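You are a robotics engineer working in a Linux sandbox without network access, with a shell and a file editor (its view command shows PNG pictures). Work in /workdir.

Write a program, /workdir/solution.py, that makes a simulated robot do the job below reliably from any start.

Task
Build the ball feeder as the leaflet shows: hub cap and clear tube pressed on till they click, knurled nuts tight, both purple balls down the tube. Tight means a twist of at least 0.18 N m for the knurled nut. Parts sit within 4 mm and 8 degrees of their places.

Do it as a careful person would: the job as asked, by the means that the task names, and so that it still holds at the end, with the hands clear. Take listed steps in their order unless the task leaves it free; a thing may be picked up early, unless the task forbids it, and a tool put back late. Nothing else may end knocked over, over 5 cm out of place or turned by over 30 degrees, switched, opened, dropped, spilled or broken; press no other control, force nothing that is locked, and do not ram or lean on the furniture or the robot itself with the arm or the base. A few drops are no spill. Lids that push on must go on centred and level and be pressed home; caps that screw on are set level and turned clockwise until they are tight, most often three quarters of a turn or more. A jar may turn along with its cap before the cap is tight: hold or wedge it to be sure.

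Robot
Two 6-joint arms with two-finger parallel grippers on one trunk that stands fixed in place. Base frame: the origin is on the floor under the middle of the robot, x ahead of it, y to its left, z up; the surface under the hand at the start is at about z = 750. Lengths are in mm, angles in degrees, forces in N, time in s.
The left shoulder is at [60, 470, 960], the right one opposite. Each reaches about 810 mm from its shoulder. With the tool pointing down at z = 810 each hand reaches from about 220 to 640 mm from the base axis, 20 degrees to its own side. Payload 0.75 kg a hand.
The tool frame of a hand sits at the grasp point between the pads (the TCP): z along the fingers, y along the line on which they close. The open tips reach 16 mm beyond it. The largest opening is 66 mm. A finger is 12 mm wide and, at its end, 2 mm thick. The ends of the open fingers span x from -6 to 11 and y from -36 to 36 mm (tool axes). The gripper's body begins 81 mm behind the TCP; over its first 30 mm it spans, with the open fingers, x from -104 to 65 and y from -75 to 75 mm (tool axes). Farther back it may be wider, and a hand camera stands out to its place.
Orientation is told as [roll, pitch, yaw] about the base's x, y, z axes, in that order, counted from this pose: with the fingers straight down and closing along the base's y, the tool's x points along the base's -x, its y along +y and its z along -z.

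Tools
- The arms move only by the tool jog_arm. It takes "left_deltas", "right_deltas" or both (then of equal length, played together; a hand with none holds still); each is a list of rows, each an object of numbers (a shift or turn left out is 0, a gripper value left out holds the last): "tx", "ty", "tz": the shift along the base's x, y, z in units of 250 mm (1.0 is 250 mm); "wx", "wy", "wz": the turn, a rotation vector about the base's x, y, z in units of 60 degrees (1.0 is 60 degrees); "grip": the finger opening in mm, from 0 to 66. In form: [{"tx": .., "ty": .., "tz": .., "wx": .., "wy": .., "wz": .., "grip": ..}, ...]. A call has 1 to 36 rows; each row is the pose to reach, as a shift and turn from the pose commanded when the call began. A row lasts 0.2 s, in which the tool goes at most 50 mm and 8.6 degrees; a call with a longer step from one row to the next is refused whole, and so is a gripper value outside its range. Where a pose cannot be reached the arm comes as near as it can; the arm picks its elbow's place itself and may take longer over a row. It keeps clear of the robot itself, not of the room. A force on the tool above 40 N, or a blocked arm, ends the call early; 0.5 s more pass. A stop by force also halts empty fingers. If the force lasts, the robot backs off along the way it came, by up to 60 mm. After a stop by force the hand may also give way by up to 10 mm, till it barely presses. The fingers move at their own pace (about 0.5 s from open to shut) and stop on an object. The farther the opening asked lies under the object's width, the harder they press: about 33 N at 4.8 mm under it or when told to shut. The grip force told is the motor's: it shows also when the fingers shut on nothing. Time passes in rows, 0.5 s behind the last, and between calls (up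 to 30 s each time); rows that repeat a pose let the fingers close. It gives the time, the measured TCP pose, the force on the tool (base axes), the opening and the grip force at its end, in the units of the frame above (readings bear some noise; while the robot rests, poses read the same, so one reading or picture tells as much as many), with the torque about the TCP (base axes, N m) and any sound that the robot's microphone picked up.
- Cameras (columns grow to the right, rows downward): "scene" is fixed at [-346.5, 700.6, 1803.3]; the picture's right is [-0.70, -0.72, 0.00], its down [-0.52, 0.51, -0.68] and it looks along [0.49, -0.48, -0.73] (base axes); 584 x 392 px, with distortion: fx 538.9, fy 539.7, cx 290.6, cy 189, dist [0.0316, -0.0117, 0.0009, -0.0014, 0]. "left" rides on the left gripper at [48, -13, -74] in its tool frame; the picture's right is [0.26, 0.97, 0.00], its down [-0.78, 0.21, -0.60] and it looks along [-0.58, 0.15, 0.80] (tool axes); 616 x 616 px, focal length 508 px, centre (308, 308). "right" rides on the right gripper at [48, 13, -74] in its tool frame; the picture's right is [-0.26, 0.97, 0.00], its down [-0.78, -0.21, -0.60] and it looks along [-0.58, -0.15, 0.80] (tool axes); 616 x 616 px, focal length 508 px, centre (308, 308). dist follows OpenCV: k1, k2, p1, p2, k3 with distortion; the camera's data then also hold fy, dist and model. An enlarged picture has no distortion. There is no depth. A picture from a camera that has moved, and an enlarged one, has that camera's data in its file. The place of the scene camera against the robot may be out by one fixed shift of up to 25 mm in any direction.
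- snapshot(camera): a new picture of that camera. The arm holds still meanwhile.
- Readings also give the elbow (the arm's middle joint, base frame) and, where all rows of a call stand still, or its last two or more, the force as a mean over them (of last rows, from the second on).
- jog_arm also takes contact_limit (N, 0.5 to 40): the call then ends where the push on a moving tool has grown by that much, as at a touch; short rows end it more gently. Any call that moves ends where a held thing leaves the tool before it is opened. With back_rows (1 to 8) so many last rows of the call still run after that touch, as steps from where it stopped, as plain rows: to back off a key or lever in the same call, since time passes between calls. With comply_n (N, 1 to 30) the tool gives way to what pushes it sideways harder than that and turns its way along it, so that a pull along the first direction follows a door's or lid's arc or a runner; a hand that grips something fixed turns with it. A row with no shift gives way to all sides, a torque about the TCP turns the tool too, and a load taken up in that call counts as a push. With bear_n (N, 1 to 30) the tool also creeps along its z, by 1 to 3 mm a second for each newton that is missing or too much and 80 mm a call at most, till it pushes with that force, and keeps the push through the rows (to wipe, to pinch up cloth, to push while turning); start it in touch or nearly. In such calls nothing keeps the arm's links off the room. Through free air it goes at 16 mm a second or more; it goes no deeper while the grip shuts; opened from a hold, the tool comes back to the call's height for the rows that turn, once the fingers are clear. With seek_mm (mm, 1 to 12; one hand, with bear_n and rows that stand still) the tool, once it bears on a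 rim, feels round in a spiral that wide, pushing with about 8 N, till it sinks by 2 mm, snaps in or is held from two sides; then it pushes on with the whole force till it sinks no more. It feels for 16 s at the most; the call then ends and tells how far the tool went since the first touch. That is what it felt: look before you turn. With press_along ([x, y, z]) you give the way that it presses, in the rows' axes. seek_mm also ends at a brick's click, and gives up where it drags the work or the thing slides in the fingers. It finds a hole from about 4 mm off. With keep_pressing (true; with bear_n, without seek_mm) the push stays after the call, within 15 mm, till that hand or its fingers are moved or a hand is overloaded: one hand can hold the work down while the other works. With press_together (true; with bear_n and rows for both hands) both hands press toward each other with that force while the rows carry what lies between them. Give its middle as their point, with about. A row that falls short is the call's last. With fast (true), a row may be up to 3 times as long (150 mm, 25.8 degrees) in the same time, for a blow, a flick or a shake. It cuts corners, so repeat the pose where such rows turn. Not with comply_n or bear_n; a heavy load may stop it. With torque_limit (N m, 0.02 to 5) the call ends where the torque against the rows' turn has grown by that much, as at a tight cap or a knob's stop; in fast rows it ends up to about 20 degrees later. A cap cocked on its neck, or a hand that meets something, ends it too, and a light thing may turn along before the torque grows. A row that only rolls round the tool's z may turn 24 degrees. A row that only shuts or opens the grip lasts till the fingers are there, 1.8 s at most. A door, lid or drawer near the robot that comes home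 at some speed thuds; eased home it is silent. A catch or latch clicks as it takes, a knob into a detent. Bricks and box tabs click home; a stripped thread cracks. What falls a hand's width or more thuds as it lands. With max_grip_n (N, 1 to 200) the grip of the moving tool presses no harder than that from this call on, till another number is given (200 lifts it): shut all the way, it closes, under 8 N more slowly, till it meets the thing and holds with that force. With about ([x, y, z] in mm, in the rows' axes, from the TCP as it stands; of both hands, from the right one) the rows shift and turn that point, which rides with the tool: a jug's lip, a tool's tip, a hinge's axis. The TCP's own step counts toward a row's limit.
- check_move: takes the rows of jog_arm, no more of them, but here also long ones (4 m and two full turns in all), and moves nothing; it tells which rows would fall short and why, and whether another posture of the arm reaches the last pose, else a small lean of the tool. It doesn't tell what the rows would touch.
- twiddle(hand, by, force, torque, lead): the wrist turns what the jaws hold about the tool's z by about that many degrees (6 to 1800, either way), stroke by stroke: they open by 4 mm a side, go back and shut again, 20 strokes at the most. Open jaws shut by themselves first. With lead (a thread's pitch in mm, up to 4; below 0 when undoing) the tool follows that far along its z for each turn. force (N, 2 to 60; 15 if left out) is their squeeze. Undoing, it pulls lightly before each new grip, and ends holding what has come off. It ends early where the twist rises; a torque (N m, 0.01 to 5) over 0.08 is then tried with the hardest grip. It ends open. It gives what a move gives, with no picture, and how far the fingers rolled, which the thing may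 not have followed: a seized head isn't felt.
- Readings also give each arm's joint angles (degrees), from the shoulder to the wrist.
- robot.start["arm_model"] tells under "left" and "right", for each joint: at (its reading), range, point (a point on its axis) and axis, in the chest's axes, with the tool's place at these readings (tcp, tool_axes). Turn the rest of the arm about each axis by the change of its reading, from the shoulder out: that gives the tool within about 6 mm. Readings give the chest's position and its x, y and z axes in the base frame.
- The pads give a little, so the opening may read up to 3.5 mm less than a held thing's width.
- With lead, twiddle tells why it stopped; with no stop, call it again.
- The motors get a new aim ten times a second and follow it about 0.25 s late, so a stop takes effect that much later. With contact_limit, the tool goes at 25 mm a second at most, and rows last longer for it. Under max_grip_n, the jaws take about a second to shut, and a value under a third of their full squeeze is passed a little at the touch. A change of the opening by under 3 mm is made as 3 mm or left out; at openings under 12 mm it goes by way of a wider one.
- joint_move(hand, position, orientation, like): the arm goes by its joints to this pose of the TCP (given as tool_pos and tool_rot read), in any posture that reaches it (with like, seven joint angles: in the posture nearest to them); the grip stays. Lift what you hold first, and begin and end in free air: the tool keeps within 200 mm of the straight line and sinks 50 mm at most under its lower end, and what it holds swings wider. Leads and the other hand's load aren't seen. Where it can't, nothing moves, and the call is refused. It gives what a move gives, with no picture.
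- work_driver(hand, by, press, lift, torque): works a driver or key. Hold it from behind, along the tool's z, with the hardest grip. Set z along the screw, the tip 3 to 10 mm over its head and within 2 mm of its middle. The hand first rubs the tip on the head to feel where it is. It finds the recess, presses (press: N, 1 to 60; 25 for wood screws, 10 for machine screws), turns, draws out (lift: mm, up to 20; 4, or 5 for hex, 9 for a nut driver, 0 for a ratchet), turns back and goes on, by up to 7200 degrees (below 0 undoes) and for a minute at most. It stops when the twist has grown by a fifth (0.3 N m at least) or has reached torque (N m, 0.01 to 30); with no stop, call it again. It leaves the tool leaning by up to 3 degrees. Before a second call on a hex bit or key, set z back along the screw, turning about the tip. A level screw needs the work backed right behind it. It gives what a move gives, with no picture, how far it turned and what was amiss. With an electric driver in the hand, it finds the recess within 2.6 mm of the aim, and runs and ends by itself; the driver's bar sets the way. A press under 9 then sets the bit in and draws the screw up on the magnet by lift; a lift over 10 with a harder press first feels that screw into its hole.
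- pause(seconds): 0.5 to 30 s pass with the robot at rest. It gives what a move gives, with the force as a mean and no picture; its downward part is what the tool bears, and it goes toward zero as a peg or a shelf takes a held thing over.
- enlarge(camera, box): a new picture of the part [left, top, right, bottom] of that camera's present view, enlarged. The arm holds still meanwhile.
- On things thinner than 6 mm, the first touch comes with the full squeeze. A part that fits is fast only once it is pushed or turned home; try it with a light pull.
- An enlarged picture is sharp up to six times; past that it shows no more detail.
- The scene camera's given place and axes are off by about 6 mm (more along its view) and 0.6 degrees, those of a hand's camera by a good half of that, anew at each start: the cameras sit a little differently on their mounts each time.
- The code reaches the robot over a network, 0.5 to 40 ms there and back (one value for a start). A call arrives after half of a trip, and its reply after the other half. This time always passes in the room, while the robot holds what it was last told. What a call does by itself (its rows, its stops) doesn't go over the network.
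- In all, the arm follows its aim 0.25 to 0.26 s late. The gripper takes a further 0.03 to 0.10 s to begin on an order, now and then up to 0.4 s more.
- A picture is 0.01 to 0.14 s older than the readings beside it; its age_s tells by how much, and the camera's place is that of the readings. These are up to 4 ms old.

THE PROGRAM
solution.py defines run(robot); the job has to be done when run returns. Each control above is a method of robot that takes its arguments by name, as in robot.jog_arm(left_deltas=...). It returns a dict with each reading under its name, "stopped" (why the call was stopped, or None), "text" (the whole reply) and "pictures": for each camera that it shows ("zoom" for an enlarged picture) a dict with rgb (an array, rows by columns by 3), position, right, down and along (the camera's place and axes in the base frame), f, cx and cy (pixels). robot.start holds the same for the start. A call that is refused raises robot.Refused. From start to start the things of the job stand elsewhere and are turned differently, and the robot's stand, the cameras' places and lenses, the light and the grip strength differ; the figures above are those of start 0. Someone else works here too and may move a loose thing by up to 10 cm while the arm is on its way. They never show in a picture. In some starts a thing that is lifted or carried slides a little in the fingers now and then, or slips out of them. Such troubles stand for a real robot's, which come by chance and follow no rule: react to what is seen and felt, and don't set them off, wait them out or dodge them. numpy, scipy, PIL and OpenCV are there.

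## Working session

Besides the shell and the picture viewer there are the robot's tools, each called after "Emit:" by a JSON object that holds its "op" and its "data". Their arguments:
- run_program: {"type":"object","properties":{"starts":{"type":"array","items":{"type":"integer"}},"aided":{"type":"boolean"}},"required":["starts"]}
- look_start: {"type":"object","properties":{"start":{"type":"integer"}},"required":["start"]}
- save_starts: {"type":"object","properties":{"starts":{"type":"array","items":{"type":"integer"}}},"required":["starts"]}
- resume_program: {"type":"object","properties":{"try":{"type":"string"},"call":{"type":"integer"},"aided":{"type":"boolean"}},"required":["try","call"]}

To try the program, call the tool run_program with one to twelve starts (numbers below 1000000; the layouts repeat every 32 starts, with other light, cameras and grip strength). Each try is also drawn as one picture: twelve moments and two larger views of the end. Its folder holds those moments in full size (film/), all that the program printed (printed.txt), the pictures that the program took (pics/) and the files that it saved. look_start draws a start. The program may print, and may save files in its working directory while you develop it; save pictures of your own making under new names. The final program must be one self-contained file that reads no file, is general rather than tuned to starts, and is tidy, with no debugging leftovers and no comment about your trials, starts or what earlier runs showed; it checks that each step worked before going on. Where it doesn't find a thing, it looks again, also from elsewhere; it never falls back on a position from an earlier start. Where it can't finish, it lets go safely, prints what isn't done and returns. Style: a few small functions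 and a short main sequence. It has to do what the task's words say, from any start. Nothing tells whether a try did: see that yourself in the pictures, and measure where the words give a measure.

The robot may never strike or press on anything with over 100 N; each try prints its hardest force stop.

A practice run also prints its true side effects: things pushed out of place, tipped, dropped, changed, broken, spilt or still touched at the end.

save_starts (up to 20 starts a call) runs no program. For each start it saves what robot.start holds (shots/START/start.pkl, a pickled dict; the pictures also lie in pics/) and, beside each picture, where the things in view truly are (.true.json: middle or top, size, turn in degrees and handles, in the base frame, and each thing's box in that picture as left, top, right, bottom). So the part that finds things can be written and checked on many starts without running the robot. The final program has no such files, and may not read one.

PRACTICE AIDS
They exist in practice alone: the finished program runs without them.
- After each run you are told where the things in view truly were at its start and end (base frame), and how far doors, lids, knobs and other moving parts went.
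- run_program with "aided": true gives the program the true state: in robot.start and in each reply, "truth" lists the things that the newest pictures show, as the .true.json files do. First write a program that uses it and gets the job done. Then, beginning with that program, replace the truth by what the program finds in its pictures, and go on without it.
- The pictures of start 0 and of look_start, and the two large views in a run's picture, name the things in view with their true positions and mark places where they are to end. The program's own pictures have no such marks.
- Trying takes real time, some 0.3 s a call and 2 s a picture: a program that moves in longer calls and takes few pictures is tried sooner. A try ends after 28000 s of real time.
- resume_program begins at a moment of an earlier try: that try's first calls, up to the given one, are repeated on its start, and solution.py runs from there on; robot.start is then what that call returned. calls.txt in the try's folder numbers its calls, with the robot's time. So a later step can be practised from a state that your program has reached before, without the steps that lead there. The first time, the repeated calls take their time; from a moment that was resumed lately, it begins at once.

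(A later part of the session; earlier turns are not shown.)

```bash
cd /workdir && cat src/c_view.py src/cc_find.py
```

```text
# ---------------------------------------------------------------- pictures

MAT_COLOUR = np.array([-.45, 0, -.15])
# Bounds on log(red / green), log(blue / green) and log(brightness / the mat's brightness).
COLOURS = {
    "wood": [(.04, .33, -.6, -.14, -.2, 9)],
    "red": [(.6, 9, -.5, .3, -9, 9)],
    "white": [(-.15, .12, -.14, .15, .4, 9)],
    "yellow": [(-.05, .3, -9, -.7, -.7, 9)],
    "blue": [(-9, -.2, .25, 9, -9, 9)],
    "brass": [(-.35, .36, -9, -.6, -9, 9)],
    "purple": [(.12, 9, .35, 9, -9, 9)],
    "lilac": [(.02, 9, .15, 9, -9, 9)],
    "grey": [(-.25, .4, -.55, .3, -9, .25)],
    "haze": [(-.27, .3, -.5, .15, -.4, 9)],
    "black": [(-.25, .25, -.13, .3, -9, -.1), (-9, .1, .2, 9, -9, 9), (-.3, .36, -9, -.45, -9, 9),
              (-.33, .25, -.3, .3, -9, -.7)],
}


def blur(image, sigma):
    return cv2.GaussianBlur(image.astype(np.float32), (0, 0), sigma)


def sample(image, uv, border=cv2.BORDER_REPLICATE):
    flat = uv.astype(np.float32).reshape(-1, uv.shape[-2], 2)
    values = cv2.remap(image, flat, None, cv2.INTER_LINEAR, borderMode=border)
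    return values.reshape(uv.shape[:-1] + image.shape[2:])


class View:
    """One picture of a hand camera, the camera's pose T, and the shapes that ride in front of it."""

    def __init__(self, picture, mat_tone=None):
        self.rgb, self.f = np.asarray(picture["rgb"]), picture["f"]
        self.centre = np.array([picture["cx"], picture["cy"]]) - .5
        self.size = np.array(self.rgb.shape[1::-1])
        self.given = pose(picture["position"])
        axes = np.array([picture["right"], picture["down"], picture["along"]]).T
        self.given[:3, :3] = Rotation.from_matrix(axes).as_matrix()
        self.T, self.fingers = np.eye(4), []
        r, g, b = cv2.split(blur(self.rgb, 2) + 3)
        self.mat = (g > 1.2 * r) & (g > 1.02 * b) & (b > .85 * r) & (g > 18)
        self.tones = blur(np.sqrt(self.rgb + 8.), .7)
        self.mat_tone, self.masks = mat_tone, {}
        if mat_tone is None or self.mat.mean() > .1:
            greens = self.rgb[self.mat] if self.mat.any() else self.rgb[0]
            self.mat_tone = np.log(np.median(greens, axis=0) + 4)

    @property
    def eye(self):
        return self.T[:3, 3]

    def project(self, points):
        c = (points - self.eye) @ self.T[:3, :3]
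        return c[..., :2] / np.maximum(c[..., 2:], 1) * self.f + self.centre

    def rays(self, uv):
        return np.c_[(uv - self.centre) / self.f, np.ones(len(uv))]

    def ground(self, uv, level=0):
        d = self.rays(uv) @ self.T[:3, :3].T
        return self.eye + d * (level - self.eye[2]) / np.minimum(d[:, 2:], -.01)

    def shows(self, points, others=(), margin=-.15):
        """Which points are in the picture and not behind a finger or one of the other shapes."""
        uv = self.project(points)
        seen = ((uv > 4) & (uv < self.size - 5)).all(1)
        for shape, T in [(s, self.T @ T) for s, T in self.fingers] + list(others):
            back = inv(T)
            swell = max(margin, .8) if shape in FINGERS.values() else margin
            seen[seen] = ~shape.hides(carry(back, self.eye), carry(back, points[seen]), swell)
        return seen

    def unhidden(self):
        """For every third pixel, whether it looks past the fingers."""
        if "fingers" not in self.masks:
            uv = np.stack(np.meshgrid(*[np.arange(1., n, 3) for n in self.size]), -1)
            far = carry(self.T, 200 * self.rays(uv.reshape(-1, 2)))
            self.masks["fingers"] = self.shows(far).reshape(uv.shape[:2])
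        return self.masks["fingers"]

    def mask(self, colour):
        """How well each pixel has the colour, from 0 to 255."""
        if colour not in self.masks:
            shift = (MAT_COLOUR - self.mat_tone).astype(np.float32)
            r, g, b = cv2.split(np.log(blur(self.rgb, 1) + 4) + shift)
            features = r - g, b - g, np.maximum(np.maximum(r, g), b)
            depth = np.max([np.min([np.minimum(x - low, high - x) for x, low, high in
                                    zip(features, bounds[::2], bounds[1::2])], 0)
                            for bounds in COLOURS[colour]], 0)
            self.masks[colour] = (np.clip(.5 + depth / .1, 0, 1) * 255).astype(np.uint8)
        return self.masks[colour]

    def contrast(self, shape, T, colour, shifts, others=(), band=2.):
        """For each shift of the shape, the sum round its silhouette of colour inside less outside."""
        points, uv, normals, silhouette, _ = self.outline(shape, T, others)
        stride = len(points) // 250 + 1
        points, uv, normals = (x[silhouette][::stride] for x in (points, uv, normals))
        mm = normals * self.f / norm(points - self.eye, axis=1)[:, None]
        back = inv(T) @ self.T
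        outer = ~shape.hides(back[:3, 3], carry(back, 999 * self.rays(uv + mm)))
        if not outer.any():
            return np.zeros(len(shifts)), 0
        uv = self.project(points[outer] + shifts[:, None])
        inside, outside = (sample(self.mask(colour), uv + k * band * mm[outer]) / 255 for k in (-1, 1))
        return (inside - outside).sum(1) * stride, outer.sum() * stride

    def outline(self, shape, T, others=()):
        """Visible edge points, their pixels and normals, and which are silhouette, or that or a hole."""
        points, tangents, out, holes = shape.outline(carry(inv(T), self.eye))
        points, tangents, out = carry(T, points), tangents @ T[:3, :3].T, out @ T[:3, :3].T
        seen = self.shows(points, others)
        points, tangents, out = points[seen], tangents[seen], out[seen]
        uv = self.project(points)
        normals = unit(self.project(points + .1 * tangents) - uv + 1e-9)[:, ::-1] * (-1, 1)
        normals[dot(self.project(points + out) - uv, normals) < 0] *= -1
        return points, uv, normals, out.any(1), out.any(1) | holes[seen]

    def find_edges(self, uv, normals, width):
        """How far along each normal the best edge lies within the width, and how strong it is."""
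        steps = np.arange(-width - 1, width + 1.1, .5)
        across = uv[:, None] + steps[:, None] * normals[:, None]
        along = normals[:, None, ::-1] * (1.5, -1.5)
        profile = sum(sample(self.tones, across + k * along) for k in (-1, 0, 1)) / 3
        slope, steps = norm(profile[:, 2:] - profile[:, :-2], axis=2), steps[2:-2]
        left, mid, right = slope[:, :-2], slope[:, 1:-1], slope[:, 2:]
        peaks = mid * (mid >= right) * (mid > left)
        best = np.arange(len(uv)), np.argmax(peaks * np.exp(-(steps / width) ** 2), 1)
        bend = np.minimum(left[best] - 2 * mid[best] + right[best], -1e-6)
        return steps[best[1]] + np.clip(.25 * (left[best] - right[best]) / bend, -.5, .5), peaks[best]

    def grid_lines(self):
        """Points on the mat's lines, their normals, and the number of the piece of line each is on."""
        zoom = min(self.f / 500, 2) ** .7
        s = 1.1 * zoom
        x = np.arange(-int(4 * s), int(4 * s) + 1, dtype=np.float32)
        g0 = np.exp(-x * x / 2 / s ** 2)
        g0 /= g0.sum()
        g1, g2 = x * g0 / s ** 2, (x * x / s ** 2 - 1) * g0 / s ** 2
        g2 -= g0 * g2.sum()
        light = np.log(self.rgb.mean(2, dtype=np.float32) + 12)
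        gx, gy, xx, yy, xy = (cv2.sepFilter2D(light, -1, a, b) for a, b in
                              ((g1, g0), (g0, g1), (g2, g0), (g0, g2), (g1, g1)))
        ridge = np.maximum(np.hypot((xx - yy) / 2, xy) - (xx + yy) / 2, 1e-6)
        a, b = blur((yy - xx) * ridge, 2.5 * zoom), blur(-2 * xy * ridge, 2.5 * zoom)
        angle = np.arctan2(b, a) / 2
        shift = (gx * np.cos(angle) + gy * np.sin(angle)) / ridge
        on = (cv2.erode(self.mat.astype(np.uint8), np.ones((5, 5))) > 0) & (ridge * s * s > .02)
        on &= (np.abs(shift) < .6) & (np.hypot(a, b) > .6 * blur(ridge ** 2, 2.5 * zoom))
        on[:3] = on[-3:] = on[:, :3] = on[:, -3:] = False
        pieces = cv2.connectedComponents(on.astype(np.uint8))[1][on]
        normals = np.c_[np.cos(angle[on]), np.sin(angle[on])]
        uv = np.argwhere(on)[:, ::-1] + normals * shift[on][:, None]
        long = np.bincount(pieces)[pieces] >= 6
        return uv[long], normals[long], pieces[long]


def line_axes(view, T, uv, normals):
    """For each line point, the axis that stays constant along it, and whether it runs with the grid."""
    planes = unit(np.cross(view.rays(uv), np.c_[normals[:, ::-1] * (-1, 1), 0 * uv[:, 0]]))
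    slant = np.abs(planes @ T[:3, :3].T)[:, :2]
    return slant.argmax(1), slant.min(1) < .07


def rough_camera(view, lines):
    """The camera's pose from the grid alone, up to whole grid steps, starting some degrees off."""
    uv, normals, pieces = lines
    rays, T = view.rays(uv), view.T.copy()
    numbers, counts = np.unique(pieces, return_counts=True)
    planes = np.array([np.linalg.svd(rays[pieces == n], full_matrices=False)[2][2] for n in numbers])
    for scale in (.15, .1, .07, .05, .03, .02, .01, .01, .005):
        turned = planes @ T[:3, :3].T
        axes = np.eye(3)[np.abs(turned[:, :2]).argmin(1)]
        error, J = dot(turned, axes), np.cross(turned, axes)
        JW = J.T * np.minimum(counts, 40) ** 2 / (1 + (error / scale) ** 2) ** 2
        T = moved(T, np.r_[0, 0, 0, -np.degrees(np.linalg.solve(JW @ J + np.eye(3), JW @ error))])
    axis, straight = line_axes(view, T, uv, normals)
    d = rays @ T[:3, :3].T
    slope = -d[np.arange(len(d)), axis] / d[:, 2]
    weight = straight * (d[:, 2] / norm(d, axis=1)) ** 2
    heights = T[2, 3] + np.arange(-60, 60, .5)
    waves = np.array([np.exp(2j * np.pi / GRID * np.outer(heights, slope[axis == k])) @ weight[axis == k]
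                      for k in (0, 1)])
    best = np.abs(waves).sum(0).argmax()
    phase = -np.angle(waves[:, best]) * GRID / 2 / np.pi
    T[:3, 3] = np.r_[phase + np.round((T[:2, 3] - phase) / GRID) * GRID, heights[best]]
    return T


def fix_camera(view, lines, guess, doubt):
    """The camera's pose on the grid near the guess, with its information matrix; None if unclear."""
    uv, normals, _ = lines
    axis, straight = line_axes(view, guess, uv, normals)
    rays, axis, T = view.rays(uv[straight]), axis[straight], guess
    if len(rays) < 150:
        return None
    each, prior = np.arange(len(rays)), np.diag(np.repeat(doubt, 3) ** -2.)
    for scale in (4, 3, 2, 1.5, 1, .7, .5, .4):
        d = rays @ T[:3, :3].T
        reach = T[2, 3] / np.maximum(-d[:, 2], .05)
        error = (T[axis, 3] + reach * d[each, axis] + GRID / 2) % GRID - GRID / 2
        slope = np.eye(3)[axis]
        slope[:, 2] = d[each, axis] / np.maximum(-d[:, 2], .05)
        pixel = reach * norm(slope, axis=1) / view.f
        miss = error / np.maximum(1, 1.5 * pixel)
        J = np.c_[slope, np.radians(np.cross(d * reach[:, None], slope))]
        JW = J.T * np.minimum(pixel, .3 / pixel) / (1 + (miss / scale) ** 2) ** 2
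        T = moved(T, -np.linalg.solve(JW @ J + prior, JW @ error + prior @ offset(T, guess)))
    return (T, JW @ J) if np.mean(np.abs(miss) < .7) > .65 else None


def fit(views, shape, guess, doubt, widths=(3, 2, 1.5, 1, .7), others=(), pivot=None, riders=()):
    """Fits the shape's edges to the views. Gives the pose, and the share of its outline that was met.

    The doubts say how far it may have shifted and turned about the pivot; the widths (mm) how far
    edges are sought. Riders are further shapes, posed in its frame.
    """
    first = frame = pose(carry(guess, shape.middle) if pivot is None else pivot)
    T, prior, met = guess, np.diag(np.array(doubt, float) ** -2), np.zeros(1)
    for width in widths:
        H, b, met = prior.copy(), -prior @ offset(frame, first), [np.zeros(1)]
        group = [(shape, T)] + [(rider, T @ U) for rider, U in riders]
        for view, k in product(views, range(len(group))):
            points, uv, normals, _, bold = view.outline(*group[k], [*others, *group[:k], *group[k + 1:]])
            if len(points) < 5:
                continue
            depth = (points - view.eye) @ view.T[:3, 2]
            pixel = np.median(depth) / view.f
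            span = np.clip(round(width / pixel), 2, 24)
            error, strength = view.find_edges(uv, normals, span)
            slope = np.c_[normals, -dot(normals, uv - view.centre) / view.f] @ view.T[:3, :3].T
            slope *= view.f / depth[:, None]
            J = np.c_[slope, np.radians(np.cross(points - frame[:3, 3], slope))]
            weight = np.clip(strength / .35, 0, 1) ** 2 / (1 + (3 * error / span) ** 2) ** 2
            JW = J.T * weight * np.where(bold, 1, .5) / (1 + (.25 / pixel) ** 2)
            H, b = H + JW @ J, b + JW @ error
            met.append(((np.abs(error) < max(1, .35 / pixel)) & (strength > .15))[bold])
        frame = moved(frame, np.linalg.solve(H, b))
        T = frame @ inv(first) @ guess
    return T, np.concatenate(met).mean()



# ---------------------------------------------------------------- finding the parts

WORK_AREA = np.array([(-188, -440), (105, 500)])
FOUND, SUSPECT, CLEAR = .45, .22, .65  # scores of a fit


def floor_under(points):
    """The height of the mat or the table under each point."""
    on_mat = ((points[..., :2] > MAT[0]) & (points[..., :2] < MAT[1])).all(-1)
    return np.where(on_mat, 0, TABLE_LEVEL)


def resting(shape, turn, spot):
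    """The pose of the shape, turned so, with its middle over the spot and lying on the bench."""
    T = pose(np.r_[spot[:2], 0]) @ turn @ pose(-shape.middle)
    return above(T, floor_under(np.asarray(spot)) - carry(T, shape.corners)[:, 2].min())


def patch(reach, step, heights=(0,)):
    """Shifts that cover a square."""
    steps = np.arange(-reach, reach + .01, step)
    return np.array([(x, y, z) for x in steps for y in steps for z in heights])


def best_views(views, shape, T, others, count):
    """The views that show most of the shape, and show it largest."""
    points = carry(T, shape.corners[::len(shape.corners) // 24 + 1])
    worth = [view.shows(points, others).mean() ** 3 / norm(points[0] - view.eye) for view in views]
    return [views[i] for i in np.argsort(worth)[::-1][:count] if worth[i] >= .05 * max(worth)]


def climb(views, kind, T, others, steps=(3, 2.5, 2, 1.5)):
    """Shifts and turns the pose so that its silhouette parts the kind's colour from the rest."""
    turning = not kind.round or 10 < lean(T) < 170
    for step in steps:
        middle, options = carry(T, kind.shape.middle), []
        shifts = patch(2 * step, step * 2 / 3, np.arange(-2, 3) * step * .8)
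        for angle in np.array([0, -1, 1] if turning else [0]) * 60 * step / kind.shape.radius:
            U = pose(middle) @ spin(angle) @ pose(-middle) @ T
            worth = agreement(views, kind, U, others, shifts, step) - .003 * np.abs(shifts[:, 2])
            options.append((worth.max(), pose(shifts[worth.argmax()]) @ U))
        T = max(options, key=lambda option: option[0])[1]
    return T


def agreement(views, kind, T, others, shifts=np.zeros((1, 3)), band=2.):
    """Up to 1 for each shift: how well the silhouette has the colour inside and none outside."""
    sums = [view.contrast(kind.shape, T, kind.colour, shifts, others, band) for view in views]
    return sum(total for total, _ in sums) / (sum(count for _, count in sums) + kind.shape.radius)


def polish(views, kind, T, others, doubt=(5, 5, 4, 6, 6, 8), widths=(3, 2, 1.5, 1, .7), pivot=None):
    """Fits the edges; the score is high when colours and edges all agree with the pose."""
    T, met = fit(views, kind.shape, T, doubt, widths, others, pivot)
    return np.sqrt(met * max(agreement(views, kind, T, others)[0], 0)), T


def refine(views, kind, T, others, doubt):
    """Polishes a pose that is nearly right, or else some millimetres off."""
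    results = [polish(views, kind, T, others, doubt)]
    if results[0][0] < CLEAR:
        results.append(polish(views, kind, climb(views, kind, T, others), others, doubt))
    return max(results, key=lambda result: result[0])


class Search:
    """Looks for one kind of part in some views, among other things that are known."""

    def __init__(self, views, kind, others):
        self.views, self.kind, self.others = views, kind, others
        self.votes = {view: self.vote(view) for view in views}
        inward = kind.shape.middle - kind.skin
        self.points = (kind.skin + unit(inward + 1e-6))[::len(kind.skin) // 120 + 1]

    def vote(self, view):
        """For every third pixel 1 if it has the colour, -1 if not, 0 if it shows something known."""
        mask = cv2.morphologyEx(view.mask(self.kind.colour), cv2.MORPH_OPEN, np.ones((3, 3)))
        votes = (mask[1::3, 1::3] / np.float32(127.5) - 1) * view.unhidden()
        uv = np.argwhere(votes > 0)[:, ::-1] * 3. + 1
        level = 0 if self.kind.colour in ("haze", "black", "brass") else 12
        ground = view.ground(uv, level)
        votes[votes > 0] *= view.shows(ground, self.others, 2) & (ground[:, 0] > WORK_AREA[0, 0] - level)
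        return votes

    def support(self, views, points):
        """From -1 to 1: how much the views agree that these groups of points have the colour."""
        votes = np.array([sample(self.votes[view], (view.project(points) - 1) / 3, cv2.BORDER_CONSTANT)
                          for view in views])
        return votes.sum((0, -1)) / (np.abs(votes).sum((0, -1)) + .3 * points.shape[-2])

    def spots(self):
        """The middles of the patches on the bench that have the colour and a fitting size."""
        size = np.sort(self.kind.shape.high - self.kind.shape.low)
        x, y = np.meshgrid(*[np.arange(low, high, 4.) for low, high in WORK_AREA.T])
        points = np.stack([x, y, 0 * x], -1)
        points[..., 2] = floor_under(points) + .6 * size[0]
        agreed = blur(self.support(self.views, points.reshape(-1, 1, 3)).reshape(x.shape), 1) > .15
        count, labels = cv2.connectedComponents(agreed.astype(np.uint8))
        patches = sorted((points[labels == k] for k in range(1, count)), key=len, reverse=True)
        return [p.mean(0) for p in patches if .15 < 16 * len(p) / size[1] / size[2] < 3][:8]

    def guesses(self, views, posture, spot):
        """The likeliest few poses in this posture near the spot."""
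        kind, upright = self.kind, abs(posture[2, 2]) > .99
        shifts = patch(9 + kind.shape.radius // 8 * 3, 3)
        poses = [resting(kind.shape, spin(yaw) @ posture, spot)
                 for yaw in range(0, 360 // len(kind.symmetry) if upright else 360, 10)]
        worth = np.array([self.support(views, carry(T, self.points) + shifts[:, None]) for T in poses])
        best = worth.max(1)
        peaks = [i for i in np.argsort(-best) if best[i] >= max(best[i - 1], best[(i + 1) % len(best)])]
        return [climb(views, kind, pose(shifts[worth[i].argmax()]) @ poses[i], self.others)
                for i in (range(len(poses)) if len(poses) < 10 else peaks[:3]) if best[i] > best.max() - .25]

    def examine(self, spot):
        """The best score and pose of such a part near the spot."""
        kind, shape, results = self.kind, self.kind.shape, [(0, None)]
        views = best_views(self.views, shape, resting(shape, np.eye(4), spot), self.others, 4)
        for posture, chance in zip(kind.postures, kind.chances):
            for T in self.guesses(views, posture, spot):
                score, T = polish(views, kind, T, self.others)
                body = carry(T, (kind.skin + shape.middle) / 2)
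                free = all(other.distance(carry(inv(U), body), 1) > -2 for other, U in self.others)
                if free and body[:, 0].mean() > WORK_AREA[0, 0]:
                    results.append((score * chance * marked(views, kind, T), T))
        return max(results, key=lambda result: result[0])

    def finds(self):
        """Scores and poses of all that looks like such a part, the best first."""
        results = [self.examine(spot) for spot in self.spots()]
        return sorted((result for result in results if result[0] > 0), key=lambda result: -result[0])


def marked(views, kind, T):
    """Near 1 if the spots of other colours that the kind bears are where the pose puts them."""
    seen = [sample(view.mask(colour), view.project(carry(T, [point])))[0] / 255
            for view in views for colour, point in kind.marks
            if view.shows(carry(T, [point]))[0]]
    return .7 + .45 * np.mean(seen) if seen else 1
```

```bash
cd /workdir && cat src/d_arm.py src/e_bench.py
```

```text
# ---------------------------------------------------------------- the arms

UPPER_ARM, UPPER_BEND, FOREARM, HAND_LENGTH = 305.85, 11.228, 300, 200
JOINT_LOW = np.array([-150, -60, 33, -110, 14, -168])
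JOINT_HIGH = np.array([150, 67, 165, 110, 120, 168])
JOINT_SLACK = np.array([.12, .55, .35, .1, .2, .1])
SLACK_GROWTH = np.array([0, .007, .002, 0, 0, 0])  # for each degree that the upper arm leans out
JOINT_STIFFNESS = np.array([150, 330, 300, 60, 100, 25])  # N m per radian
ROW_KEYS = ("tx", "ty", "tz", "wx", "wy", "wz")
ROW_UNITS = np.array([250, 250, 250, 60, 60, 60])
OPEN = 66
DECK_FRONT, DECK_TOP = 123, -127
# How far joint zeros, the camera's mount and the shoulder's place may be off.
CALIBRATION_DOUBT = np.r_[[3] * 6, [.15] * 3, [.2] * 3, 999, 999, 10, .3, .3, .3]


def forward(angles):
    """Tool poses in the shoulder's frame."""
    q = np.radians(angles)
    upper, fore = q[..., 1] + np.radians(UPPER_BEND), q[..., 1] + q[..., 2]
    out = UPPER_ARM * np.sin(upper) + FOREARM * np.sin(fore)
    wrist = [out * np.cos(q[..., 0]), out * np.sin(q[..., 0]),
             UPPER_ARM * np.cos(upper) + FOREARM * np.cos(fore)]
    T = np.zeros(q.shape[:-1] + (4, 4)) + np.eye(4)
    T[..., :3, :3] = (Rotation.from_euler("ZY", np.stack([q[..., 0], fore], -1))
                      * Rotation.from_euler("ZYZ", q[..., 3:])).as_matrix()
    T[..., :3, 3] = np.stack(wrist, -1) + HAND_LENGTH * T[..., :3, 2]
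    return T


def backward(T):
    """Joint angles for tool poses in the shoulder's frame; out of reach, the arm is stretched."""
    x, y, z = np.moveaxis(T[..., :3, 3] - HAND_LENGTH * T[..., :3, 2], -1, 0)
    span = (x * x + y * y + z * z - UPPER_ARM ** 2 - FOREARM ** 2) / (2 * UPPER_ARM * FOREARM)
    elbow, swing = np.arccos(np.clip(span, -1, .985)), np.arctan2(y, x)
    upper = np.arctan2(np.hypot(x, y), z) - np.arctan2(FOREARM * np.sin(elbow),
                                                       UPPER_ARM + FOREARM * np.cos(elbow))
    c, s, cf, sf = np.cos(swing), np.sin(swing), np.cos(upper + elbow), np.sin(upper + elbow)
    axes = np.array([[c * cf, s * cf, -sf], [-s, c, 0 * c], [c * sf, s * sf, cf]])
    Q = np.moveaxis(axes, (0, 1), (-2, -1)) @ T[..., :3, :3]
    angles = [swing, upper, elbow, np.arctan2(Q[..., 1, 2], Q[..., 0, 2]),
              np.arccos(np.clip(Q[..., 2, 2], -1, 1)), np.arctan2(Q[..., 2, 1], -Q[..., 2, 0])]
    return np.degrees(np.stack(angles, -1)) + (0, -UPPER_BEND, UPPER_BEND, 0, 0, 0)


def deck_room(T):
    """How far the hand is from the robot's own deck, for tool poses in the shoulder's frame."""
    points = T[..., ::2, :3] @ HAND_POINTS.T + T[..., ::2, 3:]
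    return np.maximum(points[..., 0, :] - DECK_FRONT, points[..., 1, :] - DECK_TOP).min(-1)


def between(corners, step=.5):
    """A dense path of joint angles through the corners."""
    legs = [np.linspace(a, b, int(np.abs(b - a).max() / step) + 2) for a, b in zip(corners, corners[1:])]
    return np.vstack(legs)


class Arm:
    """One arm: its readings, its calibration against the bench, and its moves."""

    def __init__(self, robot, side):
        self.robot, self.side, self.sign = robot, side, 1 if side == "left" else -1
        self.shoulder = np.array([60, 470 * self.sign, 960])
        self.slack, self.held, self.fixes, self.mat_tone = np.zeros(6), None, [], None
        self.clicked = False
        self.read(robot.start)
        self.aimed = self.angles
        given = View(robot.start["pictures"][side]).given
        self.mount = inv(pose(self.shoulder) @ forward(self.angles)) @ given
        self.expected = np.r_[np.zeros(12), self.shoulder - (470, -40, 757), 0, 0, 0]
        self.calibration = self.expected.copy()

    def read(self, reply):
        T = pose(np.array(reply[self.side + "_tool_pos"]) - self.shoulder)
        T[:3, :3] = Rotation.from_euler("xyz", reply[self.side + "_tool_rot"], degrees=True).as_matrix()
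        self.angles, self.reply = backward(T @ FINGERS_DOWN), reply
        self.clicked |= "snap" in str(reply.get("heard"))
        self.gap = reply[self.side + "_finger_gap"]
        self.force = np.array(reply[self.side + "_contact_force"])
        self.torque = np.array(reply[self.side + "_ft_torque"])
        return reply

    def tool(self, angles=None, calibration=None):
        """Where the tool truly is at these joint readings."""
        x = self.calibration if calibration is None else calibration
        return pose(x[12:15], x[15:]) @ forward((self.angles if angles is None else angles) + x[:6])

    def camera(self, angles, calibration=None):
        x = self.calibration if calibration is None else calibration
        return self.tool(angles, x) @ pose(x[6:9], x[9:12]) @ self.mount

    def joints(self, T):
        x = self.calibration
        return backward(inv(pose(x[12:15], x[15:])) @ T) - x[:6]

    def room(self, angles):
        """The room to the deck, both as the robot reckons it and as it truly is."""
        return np.minimum(deck_room(forward(angles)), deck_room(forward(angles + self.calibration[:6])))

    def strain(self, angles):
        """A cost that grows toward the joints' limits and the deck, and is infinite beyond them."""
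        room = np.minimum(angles - JOINT_LOW, JOINT_HIGH - angles) / (20, 6, 14, 70, 20, 30)
        room = np.concatenate([room, (self.room(angles)[..., None] - 4) / 20], -1)
        return np.where((room > 0).all(-1), (np.maximum(0, 1 - room) ** 2).sum(-1), np.inf)

    def add_fix(self, angles, T, information):
        """Takes in a measured pose of the camera."""
        spread = inv(information + np.eye(6) * 1e-3) + np.diag(np.repeat([.15, .03], 3) ** 2)
        self.fixes.append((angles, T, np.linalg.cholesky(inv(spread)).T))
        self.recalibrate(angles)

    def recalibrate(self, angles):
        """Fits the calibration to all fixes, most closely to those near these joint angles."""
        readings, poses, weights = map(np.array, zip(*self.fixes))
        near = np.exp(-(norm(readings - angles, axis=1) / 25) ** 2)
        weights = weights * (.3 + .7 * near)[:, None, None]

        def misfit(x):
            errors = weights @ offset(self.camera(readings, x), poses)[..., None]
            return np.r_[errors.ravel(), (x - self.expected) / CALIBRATION_DOUBT]

        self.calibration = least_squares(misfit, self.calibration, loss="soft_l1", f_scale=1.5).x

    def learn_mount(self, views):
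        """Finds the open fingers in the views, which tells where the tool is for the camera."""
        tips = Shape([finger(side, np.add(FINGER_TIP, (0, self.gap / 2, 0))) for side in (-1, 1)])
        keep = tips.edges[:, 2] > -15
        tips.edges, tips.is_hole = tips.edges[keep], tips.is_hole[keep]
        for view in views:
            view.T, view.fingers = self.mount, []
        shifts = patch(9, .75, np.arange(-18, 18.1, 1.5)) @ self.mount[:3, :3].T
        scores = sum(view.contrast(tips, np.eye(4), "grey", shifts, band=1)[0] for view in views)
        T, met = fit(views, tips, pose(shifts[scores.argmax()]), [2, 2, 2, .3, .3, .3],
                     (1.2, .8, .6, .4, .4))
        if met > .7:
            self.expected[6:12] = offset(inv(T), np.eye(4))
            self.calibration[6:12] = self.expected[6:12]
            self.recalibrate(self.angles)
        return met > .7

    def picture(self, box=None):
        """A new view, posed as the calibration has it."""
        if box is None:
            picture = self.robot.snapshot(camera=self.side)["pictures"][self.side]
        else:
            picture = self.robot.enlarge(camera=self.side, box=box)["pictures"]["zoom"]
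        view = View(picture, self.mat_tone)
        self.mat_tone = view.mat_tone
        view.angles = self.angles = backward(pose(-self.shoulder) @ view.given @ inv(self.mount))
        self.place(view)
        return view

    def place(self, view):
        view.T = self.camera(view.angles)
        tool = inv(view.T) @ self.tool(view.angles)
        view.fingers = [(FINGERS[k], tool @ pose((0, k * self.gap / 2, 0))) for k in (-1, 1)]
        if self.held:
            view.fingers.append((self.held.kind.shape, tool @ self.held.hold))

    def send(self, steps, grip=None, **options):
        """One call of the arm: steps are shifts and turns from the pose commanded last."""
        rows = [dict(zip(ROW_KEYS, (step / ROW_UNITS).tolist())) for step in steps]
        if grip is not None:
            rows[0]["grip"] = float(np.clip(grip, 0, OPEN))
        try:
            reply = self.read(self.robot.jog_arm(**{self.side + "_deltas": rows}, **options))
        except self.robot.Refused as refusal:
            raise Trouble("a move was refused: %s" % refusal)
        if reply["stopped"] or "out of reach" in reply["text"]:
            self.aimed, self.slack = self.angles, np.zeros(6)
            why = reply["stopped"] or "out of reach"
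            raise (Resisted if "torque grew" in why else Trouble)("the %s arm: %s" % (self.side, why))
        if self.lost_hold():
            raise Trouble("the %s slipped out of the fingers" % self.held.name)

    def lost_hold(self):
        return self.held is not None and self.gap < self.held.width - 4

    def origin(self, trust):
        """Where a move starts: with full trust at the readings, with none where the last was aimed."""
        return self.aimed + trust * (self.angles - self.aimed)

    def follow(self, path, pace=40., trust=1., leads=0, **options):
        """Runs along a dense path of joint angles, leading each joint by its friction's slack."""
        path = np.vstack([self.origin(trust), path])
        aims, haste = [path[0] + self.slack], 3 if options.get("fast") else 1
        for before, after in zip(path, path[1:]):
            band = JOINT_SLACK + SLACK_GROWTH * max(after[1], 0)
            self.slack = np.clip(self.slack + 4 * (after - before), -band, band)
            aims.append(after + self.slack)
        aims, self.aimed = np.array(aims), path[-1]
        aims[1:] += leads
        steps = offset(forward(aims[1:]), forward(aims[:-1]))
        spent = np.maximum(norm(steps[:, :3], axis=1) / pace, norm(steps[:, 3:], axis=1) / min(pace, 8))
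        spent = np.r_[0, np.cumsum(spent / haste + 1e-9)]
        speeds = np.ones(int(spent[-1] + 1.9))
        speeds[[0, -1]] = .55
        marks = np.r_[0, np.cumsum(speeds), speeds.sum()] * spent[-1] / speeds.sum()
        poses = forward(np.array([np.interp(marks, spent, joint) for joint in aims.T]).T)
        for first in range(0, len(poses) - 1, 36):
            self.send(offset(poses[first + 1:first + 37], poses[first]), **options)

    def straight(self, *goals, pace=10., trust=1., **options):
        """Moves the tool along straight lines through the poses."""
        path, start = [], self.tool(self.origin(trust))
        for goal in goals:
            step = offset(goal, start)
            n = int(norm(step) / 2) + 2
            path += [moved(start, step * k / n) for k in range(1, n + 1)]
            start = goal
        self.follow(self.joints(np.array(path)), pace, trust, **options)

    def shift(self, step, pace=6.):
        """Moves the command on by the step, whatever holds the tool up."""
        self.straight(moved(self.tool(self.aimed), step), pace=pace, trust=0)

    def nudge(self, step):
        """A small step of the command, with no lead."""
        self.aim_at(self.aimed + self.joints(moved(self.tool(), step)) - self.joints(self.tool()))

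    def aim_at(self, angles, rows=1):
        poses = forward(np.linspace(self.aimed, angles, rows + 1))
        self.aimed = angles
        self.send(offset(poses[1:], poses[0]))

    def lead(self, angles, point, force):
        """How far the soft joints must be led on for the point to push with about this force."""
        local = carry(inv(self.tool(angles)), point)
        shifts = np.array([carry(T, local) - point for T in self.tool(angles + .01 * np.eye(6))])
        return np.degrees(shifts @ force / np.radians(.01) / 1000 / JOINT_STIFFNESS)

    def push(self, point, force):
        self.aim_at(self.aimed + self.lead(self.angles, point, force), 3)

    def relax(self):
        """Takes the command back to where the tool is, so that it presses on nothing."""
        self.aimed, self.slack = self.aimed + self.slack, np.zeros(6)
        self.aim_at(self.angles, 3)

    def grip(self, opening, rows=1, **options):
        self.send(np.zeros((rows, 6)), opening, **options)


# ---------------------------------------------------------------- the bench

SIGHT_LINE = unit(np.array([-.38, 0, .95]))
# For the left arm (mirrored for the right): the point looked at, its distance, yaw and tilt.
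BASE_VIEWS = [((-20, 0, 20), 290, -70, -10), ((-30, 20, 20), 290, 5, 10)]
MAT_VIEWS = [((-150, 40, 0), 330, -50, -18), ((-20, 190, 0), 330, -10, 0),
             ((-165, 170, 0), 330, -40, -22), ((-150, 320, 0), 330, 30, -15),
             ((-30, 360, 0), 330, -20, -10)]


class Part:
    """One part of the kit, and its seat on the part that takes it (its host; None is the base).

    The entry is how far above its seat the part first meets something. T is its pose if that is
    known, the hold its pose in the hand, and the leads are places where to look for it.
    It is placed once it was let go on its seat, and mounted once it was seen there.
    """

    def __init__(self, name, host, seat, entry):
        self.name, self.kind, self.host, self.seat, self.entry = name, KINDS[name], host, seat, entry
        self.T, self.hold, self.leads = None, None, []
        self.placed = self.mounted = False

    @property
    def middle(self):
        return carry(self.T, self.kind.shape.middle)


def kit():
    """The parts in the leaflet's order."""
    servo = Part("servo", None, pose((0, 10, 18), (0, 0, -90)), 25.5)
    bridge = Part("bridge", None, pose((32, 0, 56), (0, 0, 90)), 43)
    tube = Part("tube", bridge, pose((0, 0, 28)), 7)
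    return [servo, Part("chute", None, pose((-22, -37.1, 18), (0, 0, -90)), 3),
            Part("shelf", None, pose((32, 0, 51), (0, 0, 90)), 48),
            Part("wheel", servo, pose((10, 0, 39)), 37), Part("cap", servo, pose((10, 0, 69)), 7),
            bridge, *[Part("nut", None, pose((*post, 90)), 9) for post in POSTS],
            tube, *[Part("ball", tube, pose((0, 0, 51.5)), 0) for _ in range(2)]]


def shift_base(views, T, step, others, riders):
    """Shifts and turns the base by a few such steps, to where its outline suits the wood's colour."""
    shifts, options = patch(3 * step, step * .75), []
    for angle in np.arange(-3, 4) * step * .6:
        U = T @ spin(angle)
        hiding = others + [(shape, U @ V) for shape, V in riders]
        sums = [view.contrast(SLAB, U, "wood", shifts, hiding, step) for view in views]
        worth = sum(total for total, _ in sums) / (sum(count for _, count in sums) + 50)
        worth -= .01 * (norm(shifts, axis=1) + abs(angle)) / step
        options.append((worth.max(), pose(shifts[worth.argmax()]) @ U))
    return max(options, key=lambda option: option[0])[1]


class Bench:
    """What is known of the work place, and looking and moving about in it."""

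    def __init__(self, robot):
        self.robot, self.arms = robot, [Arm(robot, "left"), Arm(robot, "right")]
        self.base, self.parts, self.busy = np.eye(4), kit(), self.arms[0]

    def things(self, but=()):
        """The shape and pose of all that stands on the bench."""
        return [(BASE, self.base), (FITTINGS, np.eye(4))] + [
            (p.kind.shape, p.T) for p in self.parts if p.T is not None and p not in but]

    def loose(self):
        """The parts that are neither placed nor in a hand."""
        return [p for p in self.parts if not p.placed and all(arm.held is not p for arm in self.arms)]

    def perched(self, part):
        """Whether the part was last seen up on the work."""
        return part.T is not None and BASE.distance(carry(inv(self.base) @ part.T, part.kind.skin)) < 5

    def seat(self, part):
        return (part.host.T if part.host else self.base) @ part.seat

    def clearance(self, points, but=(), reach=30.):
        """How near the points come to the bench or to anything on it."""
        on_mat = ((points[:, :2] > MAT[0] - 2) & (points[:, :2] < MAT[1] + 2)).all(1)
        reach = min(reach, (points[:, 2] - np.where(on_mat, 0, TABLE_LEVEL)).min())
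        low, high = points.min(0), points.max(0)
        for shape, T in self.things(but):
            middle = carry(T, shape.middle)
            if norm(middle - np.clip(middle, low, high)) < shape.radius + reach:
                reach = shape.distance(carry(inv(T), points), reach)
        return reach

    def load(self, arm):
        """Points on the hand and on what it holds, in the tool frame."""
        points = [PALM_SKIN, hand_skin(arm.gap)[::4]]
        if arm.held:
            points.append(carry(arm.held.hold, arm.held.kind.skin))
        return np.vstack(points)

    def travel(self, arm, goal, grip=OPEN):
        """Goes to the joint angles in an arc that is high enough, with the other arm out of the way."""
        for other in self.arms:
            if other is not arm:
                self.park(other)
        self.busy = arm
        self.arc(arm, goal, None if arm.held else grip)

    def arc(self, arm, goal, grip=None):
        load, ends, options = self.load(arm), np.array([arm.angles, goal]), []
        heights = arm.tool(ends)[:, 2, 3]
        levers = np.radians(norm(forward(ends)[:, :2, 3], axis=1))
        for level in (0, 70, 100, 130, 170, 210, 250, 300):
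            tops = ends - np.outer(np.maximum(level - heights, 0) / levers, np.eye(6)[1])
            path = between(tops, 2.5)
            gaps = [self.clearance(carry(T, load)) for T in arm.tool(path)] + [7 * arm.room(path).min()]
            options.append((min(gaps), -level, tops))
            if min(gaps) > 25:
                break
        tops = max(options, key=lambda option: option[:2])[2]
        arm.follow(between([ends[0], *tops, ends[1]]), grip=grip)

    def park(self, arm):
        goal = np.array([-8 * arm.sign, 5, 85, 0, 90, 0])
        if np.abs(arm.angles - goal).max() > 5:
            self.arc(arm, goal)

    def aim(self, arm, point, distance, yaw, tilt, lowest=0):
        """Joint angles from which the camera sees the point well, turned about as wished."""
        wishes = [(abs(a) / 30 + abs(b - tilt) / 10, hand_pose(yaw + a, b))
                  for a in range(-180, 180, 15) for b in np.r_[tilt, -40:51:10]]
        costs, poses = map(np.array, zip(*wishes))
        poses[:, :3, 3] = point - poses[:, :3, :3] @ (arm.mount[:3, 3] * (1, 0, 1) + distance * SIGHT_LINE)
        angles, load = arm.joints(poses), self.load(arm)
        costs = costs + arm.strain(angles) + np.where(poses[:, 2, 3] < lowest, np.inf, 0)
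        for i in np.argsort(costs)[:np.isfinite(costs).sum()]:
            if self.clearance(carry(poses[i], load)) > 22:
                return angles[i]
        return None

    def look(self, arm, box=None):
        """Takes a picture and lets its grid lines refine the arm's calibration."""
        view = arm.picture(box)
        fix = fix_camera(view, view.grid_lines(), view.T, (2, .5))
        say("   look", fix and offset(fix[0], view.T))
        if fix:
            arm.add_fix(view.angles, *fix)
            arm.place(view)
        return view

    def anchor(self, arm, view, reach):
        """Fixes a camera that is far off: the grid gives all but whole steps, the base gives those."""
        lines = view.grid_lines()
        fix = len(lines[0]) > 400 and fix_camera(view, lines, rough_camera(view, lines), (10, 2))
        if not fix:
            return False
        steps, scores = np.arange(-reach, reach + 1, GRID), []
        shifts = [pose((x, y, 0)) for x in steps for y in steps]
        for shift in shifts:
            view.T = shift @ fix[0]
            total, count = view.contrast(SLAB, np.eye(4), "wood", np.zeros((1, 3)), band=4)
            scores.append(total[0] / (count + 150))
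        best = np.argsort(scores)[::-1]
        if scores[best[0]] < .35 or scores[best[0]] < 1.15 * scores[best[1]]:
            return False
        arm.add_fix(view.angles, shifts[best[0]] @ fix[0], fix[1])
        return True

    def calibrate(self, arm):
        """Finds the base from high up, then views it from several sides."""
        views = []
        for x, y, yaw in ((300, 130, -20), (340, 40, -30), (270, 200, -15), (380, 120, -40), (300, 0, 0)):
            T = pose((x, y * arm.sign, 1060) - arm.shoulder) @ hand_pose(yaw * arm.sign)
            self.travel(arm, backward(T))
            views.append(arm.picture())
            if self.anchor(arm, views[-1], 220):
                break
        else:
            raise Trouble("the feeder's base was not found")
        for point, distance, yaw, tilt in BASE_VIEWS:
            point = np.multiply(point, (1, arm.sign, 1))
            self.travel(arm, self.aim(arm, point, distance, yaw * arm.sign, tilt, 150))
            views.append(arm.picture())
            self.anchor(arm, views[-1], 40)
        views += self.sweep(arm)
        if not arm.learn_mount(views[:4]) and not arm.learn_mount(views[4:]):
            raise Trouble("the %s camera does not show its fingers" % arm.side)
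        for view in views:
            arm.place(view)
        return views

    def sweep(self, arm, turn=0):
        """Views of this arm's half of the mat."""
        views = []
        for point, distance, yaw, tilt in MAT_VIEWS:
            point = np.multiply(point, (1, arm.sign, 1))
            goal = self.aim(arm, point, distance, (yaw + turn) * arm.sign, tilt, 150)
            if goal is not None:
                self.travel(arm, goal)
                views.append(self.look(arm))
        return views

    def nearest_arm(self, point):
        return min(self.arms, key=lambda arm: norm(arm.calibration[12:14] - point[:2]))

    def view_round(self, arm, point, distance, turns, tilt=0):
        """Views of the point from several sides."""
        x, y = point[:2] - arm.calibration[12:14]
        views = []
        for turn in turns:
            goal = self.aim(arm, point, distance, np.degrees(np.arctan2(y, x)) + turn, tilt, 70)
            if goal is not None:
                self.travel(arm, goal)
                views.append(self.look(arm))
        return views

    def follow_base(self, views, searches=((), (3, 1.5), (8, 4, 2), (12, 12, 8, 4, 2), (32, 20, 12, 8, 4, 2))):
        """Fits the base, which may have slid, with all that is mounted on it. Gives the share that fits."""
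        mounted = [part for part in self.parts if part.mounted and part.T is not None]
        riders = [(part.kind.shape, inv(self.base) @ part.T) for part in mounted if part.name != "tube"]
        others, results = self.things(mounted)[1:], []
        for steps in searches:
            T = self.base
            for step in steps:
                T = shift_base(views, T, step, others, riders)
            results.append(fit(views, BASE, T, (3, 3, .01, .01, .01, 2), (4, 3, 2, 1.5, 1, .7, .5), others,
                               riders=riders))
            say("   base", offset(results[-1][0], self.base)[[0, 1, 5]], "at", offset(results[-1][0], np.eye(4))[[0, 1, 5]], "met %.2f" % results[-1][1])
            if results[-1][1] > .7:
                break
        return max(results, key=lambda result: result[1])

    def find_base(self):
        """Views the work from two sides with an empty hand, from more if the base is not clear."""
        arm = min(self.arms, key=lambda arm: (arm.held is not None, arm is not self.busy))
        for distance, turns in ((270, (30, -35)), (350, (-60, 0, 55))):
            views = self.view_round(arm, carry(self.base, (0, 0, 30)), distance, turns)
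            T, met = self.follow_base(views)
            if met > .55:
                self.move_base(T)
                return views
        raise Trouble("the feeder's base was not found")

    def move_base(self, T):
        for part in self.parts:
            if part.mounted and part.T is not None:
                part.T = T @ inv(self.base) @ part.T
        self.base = T
```

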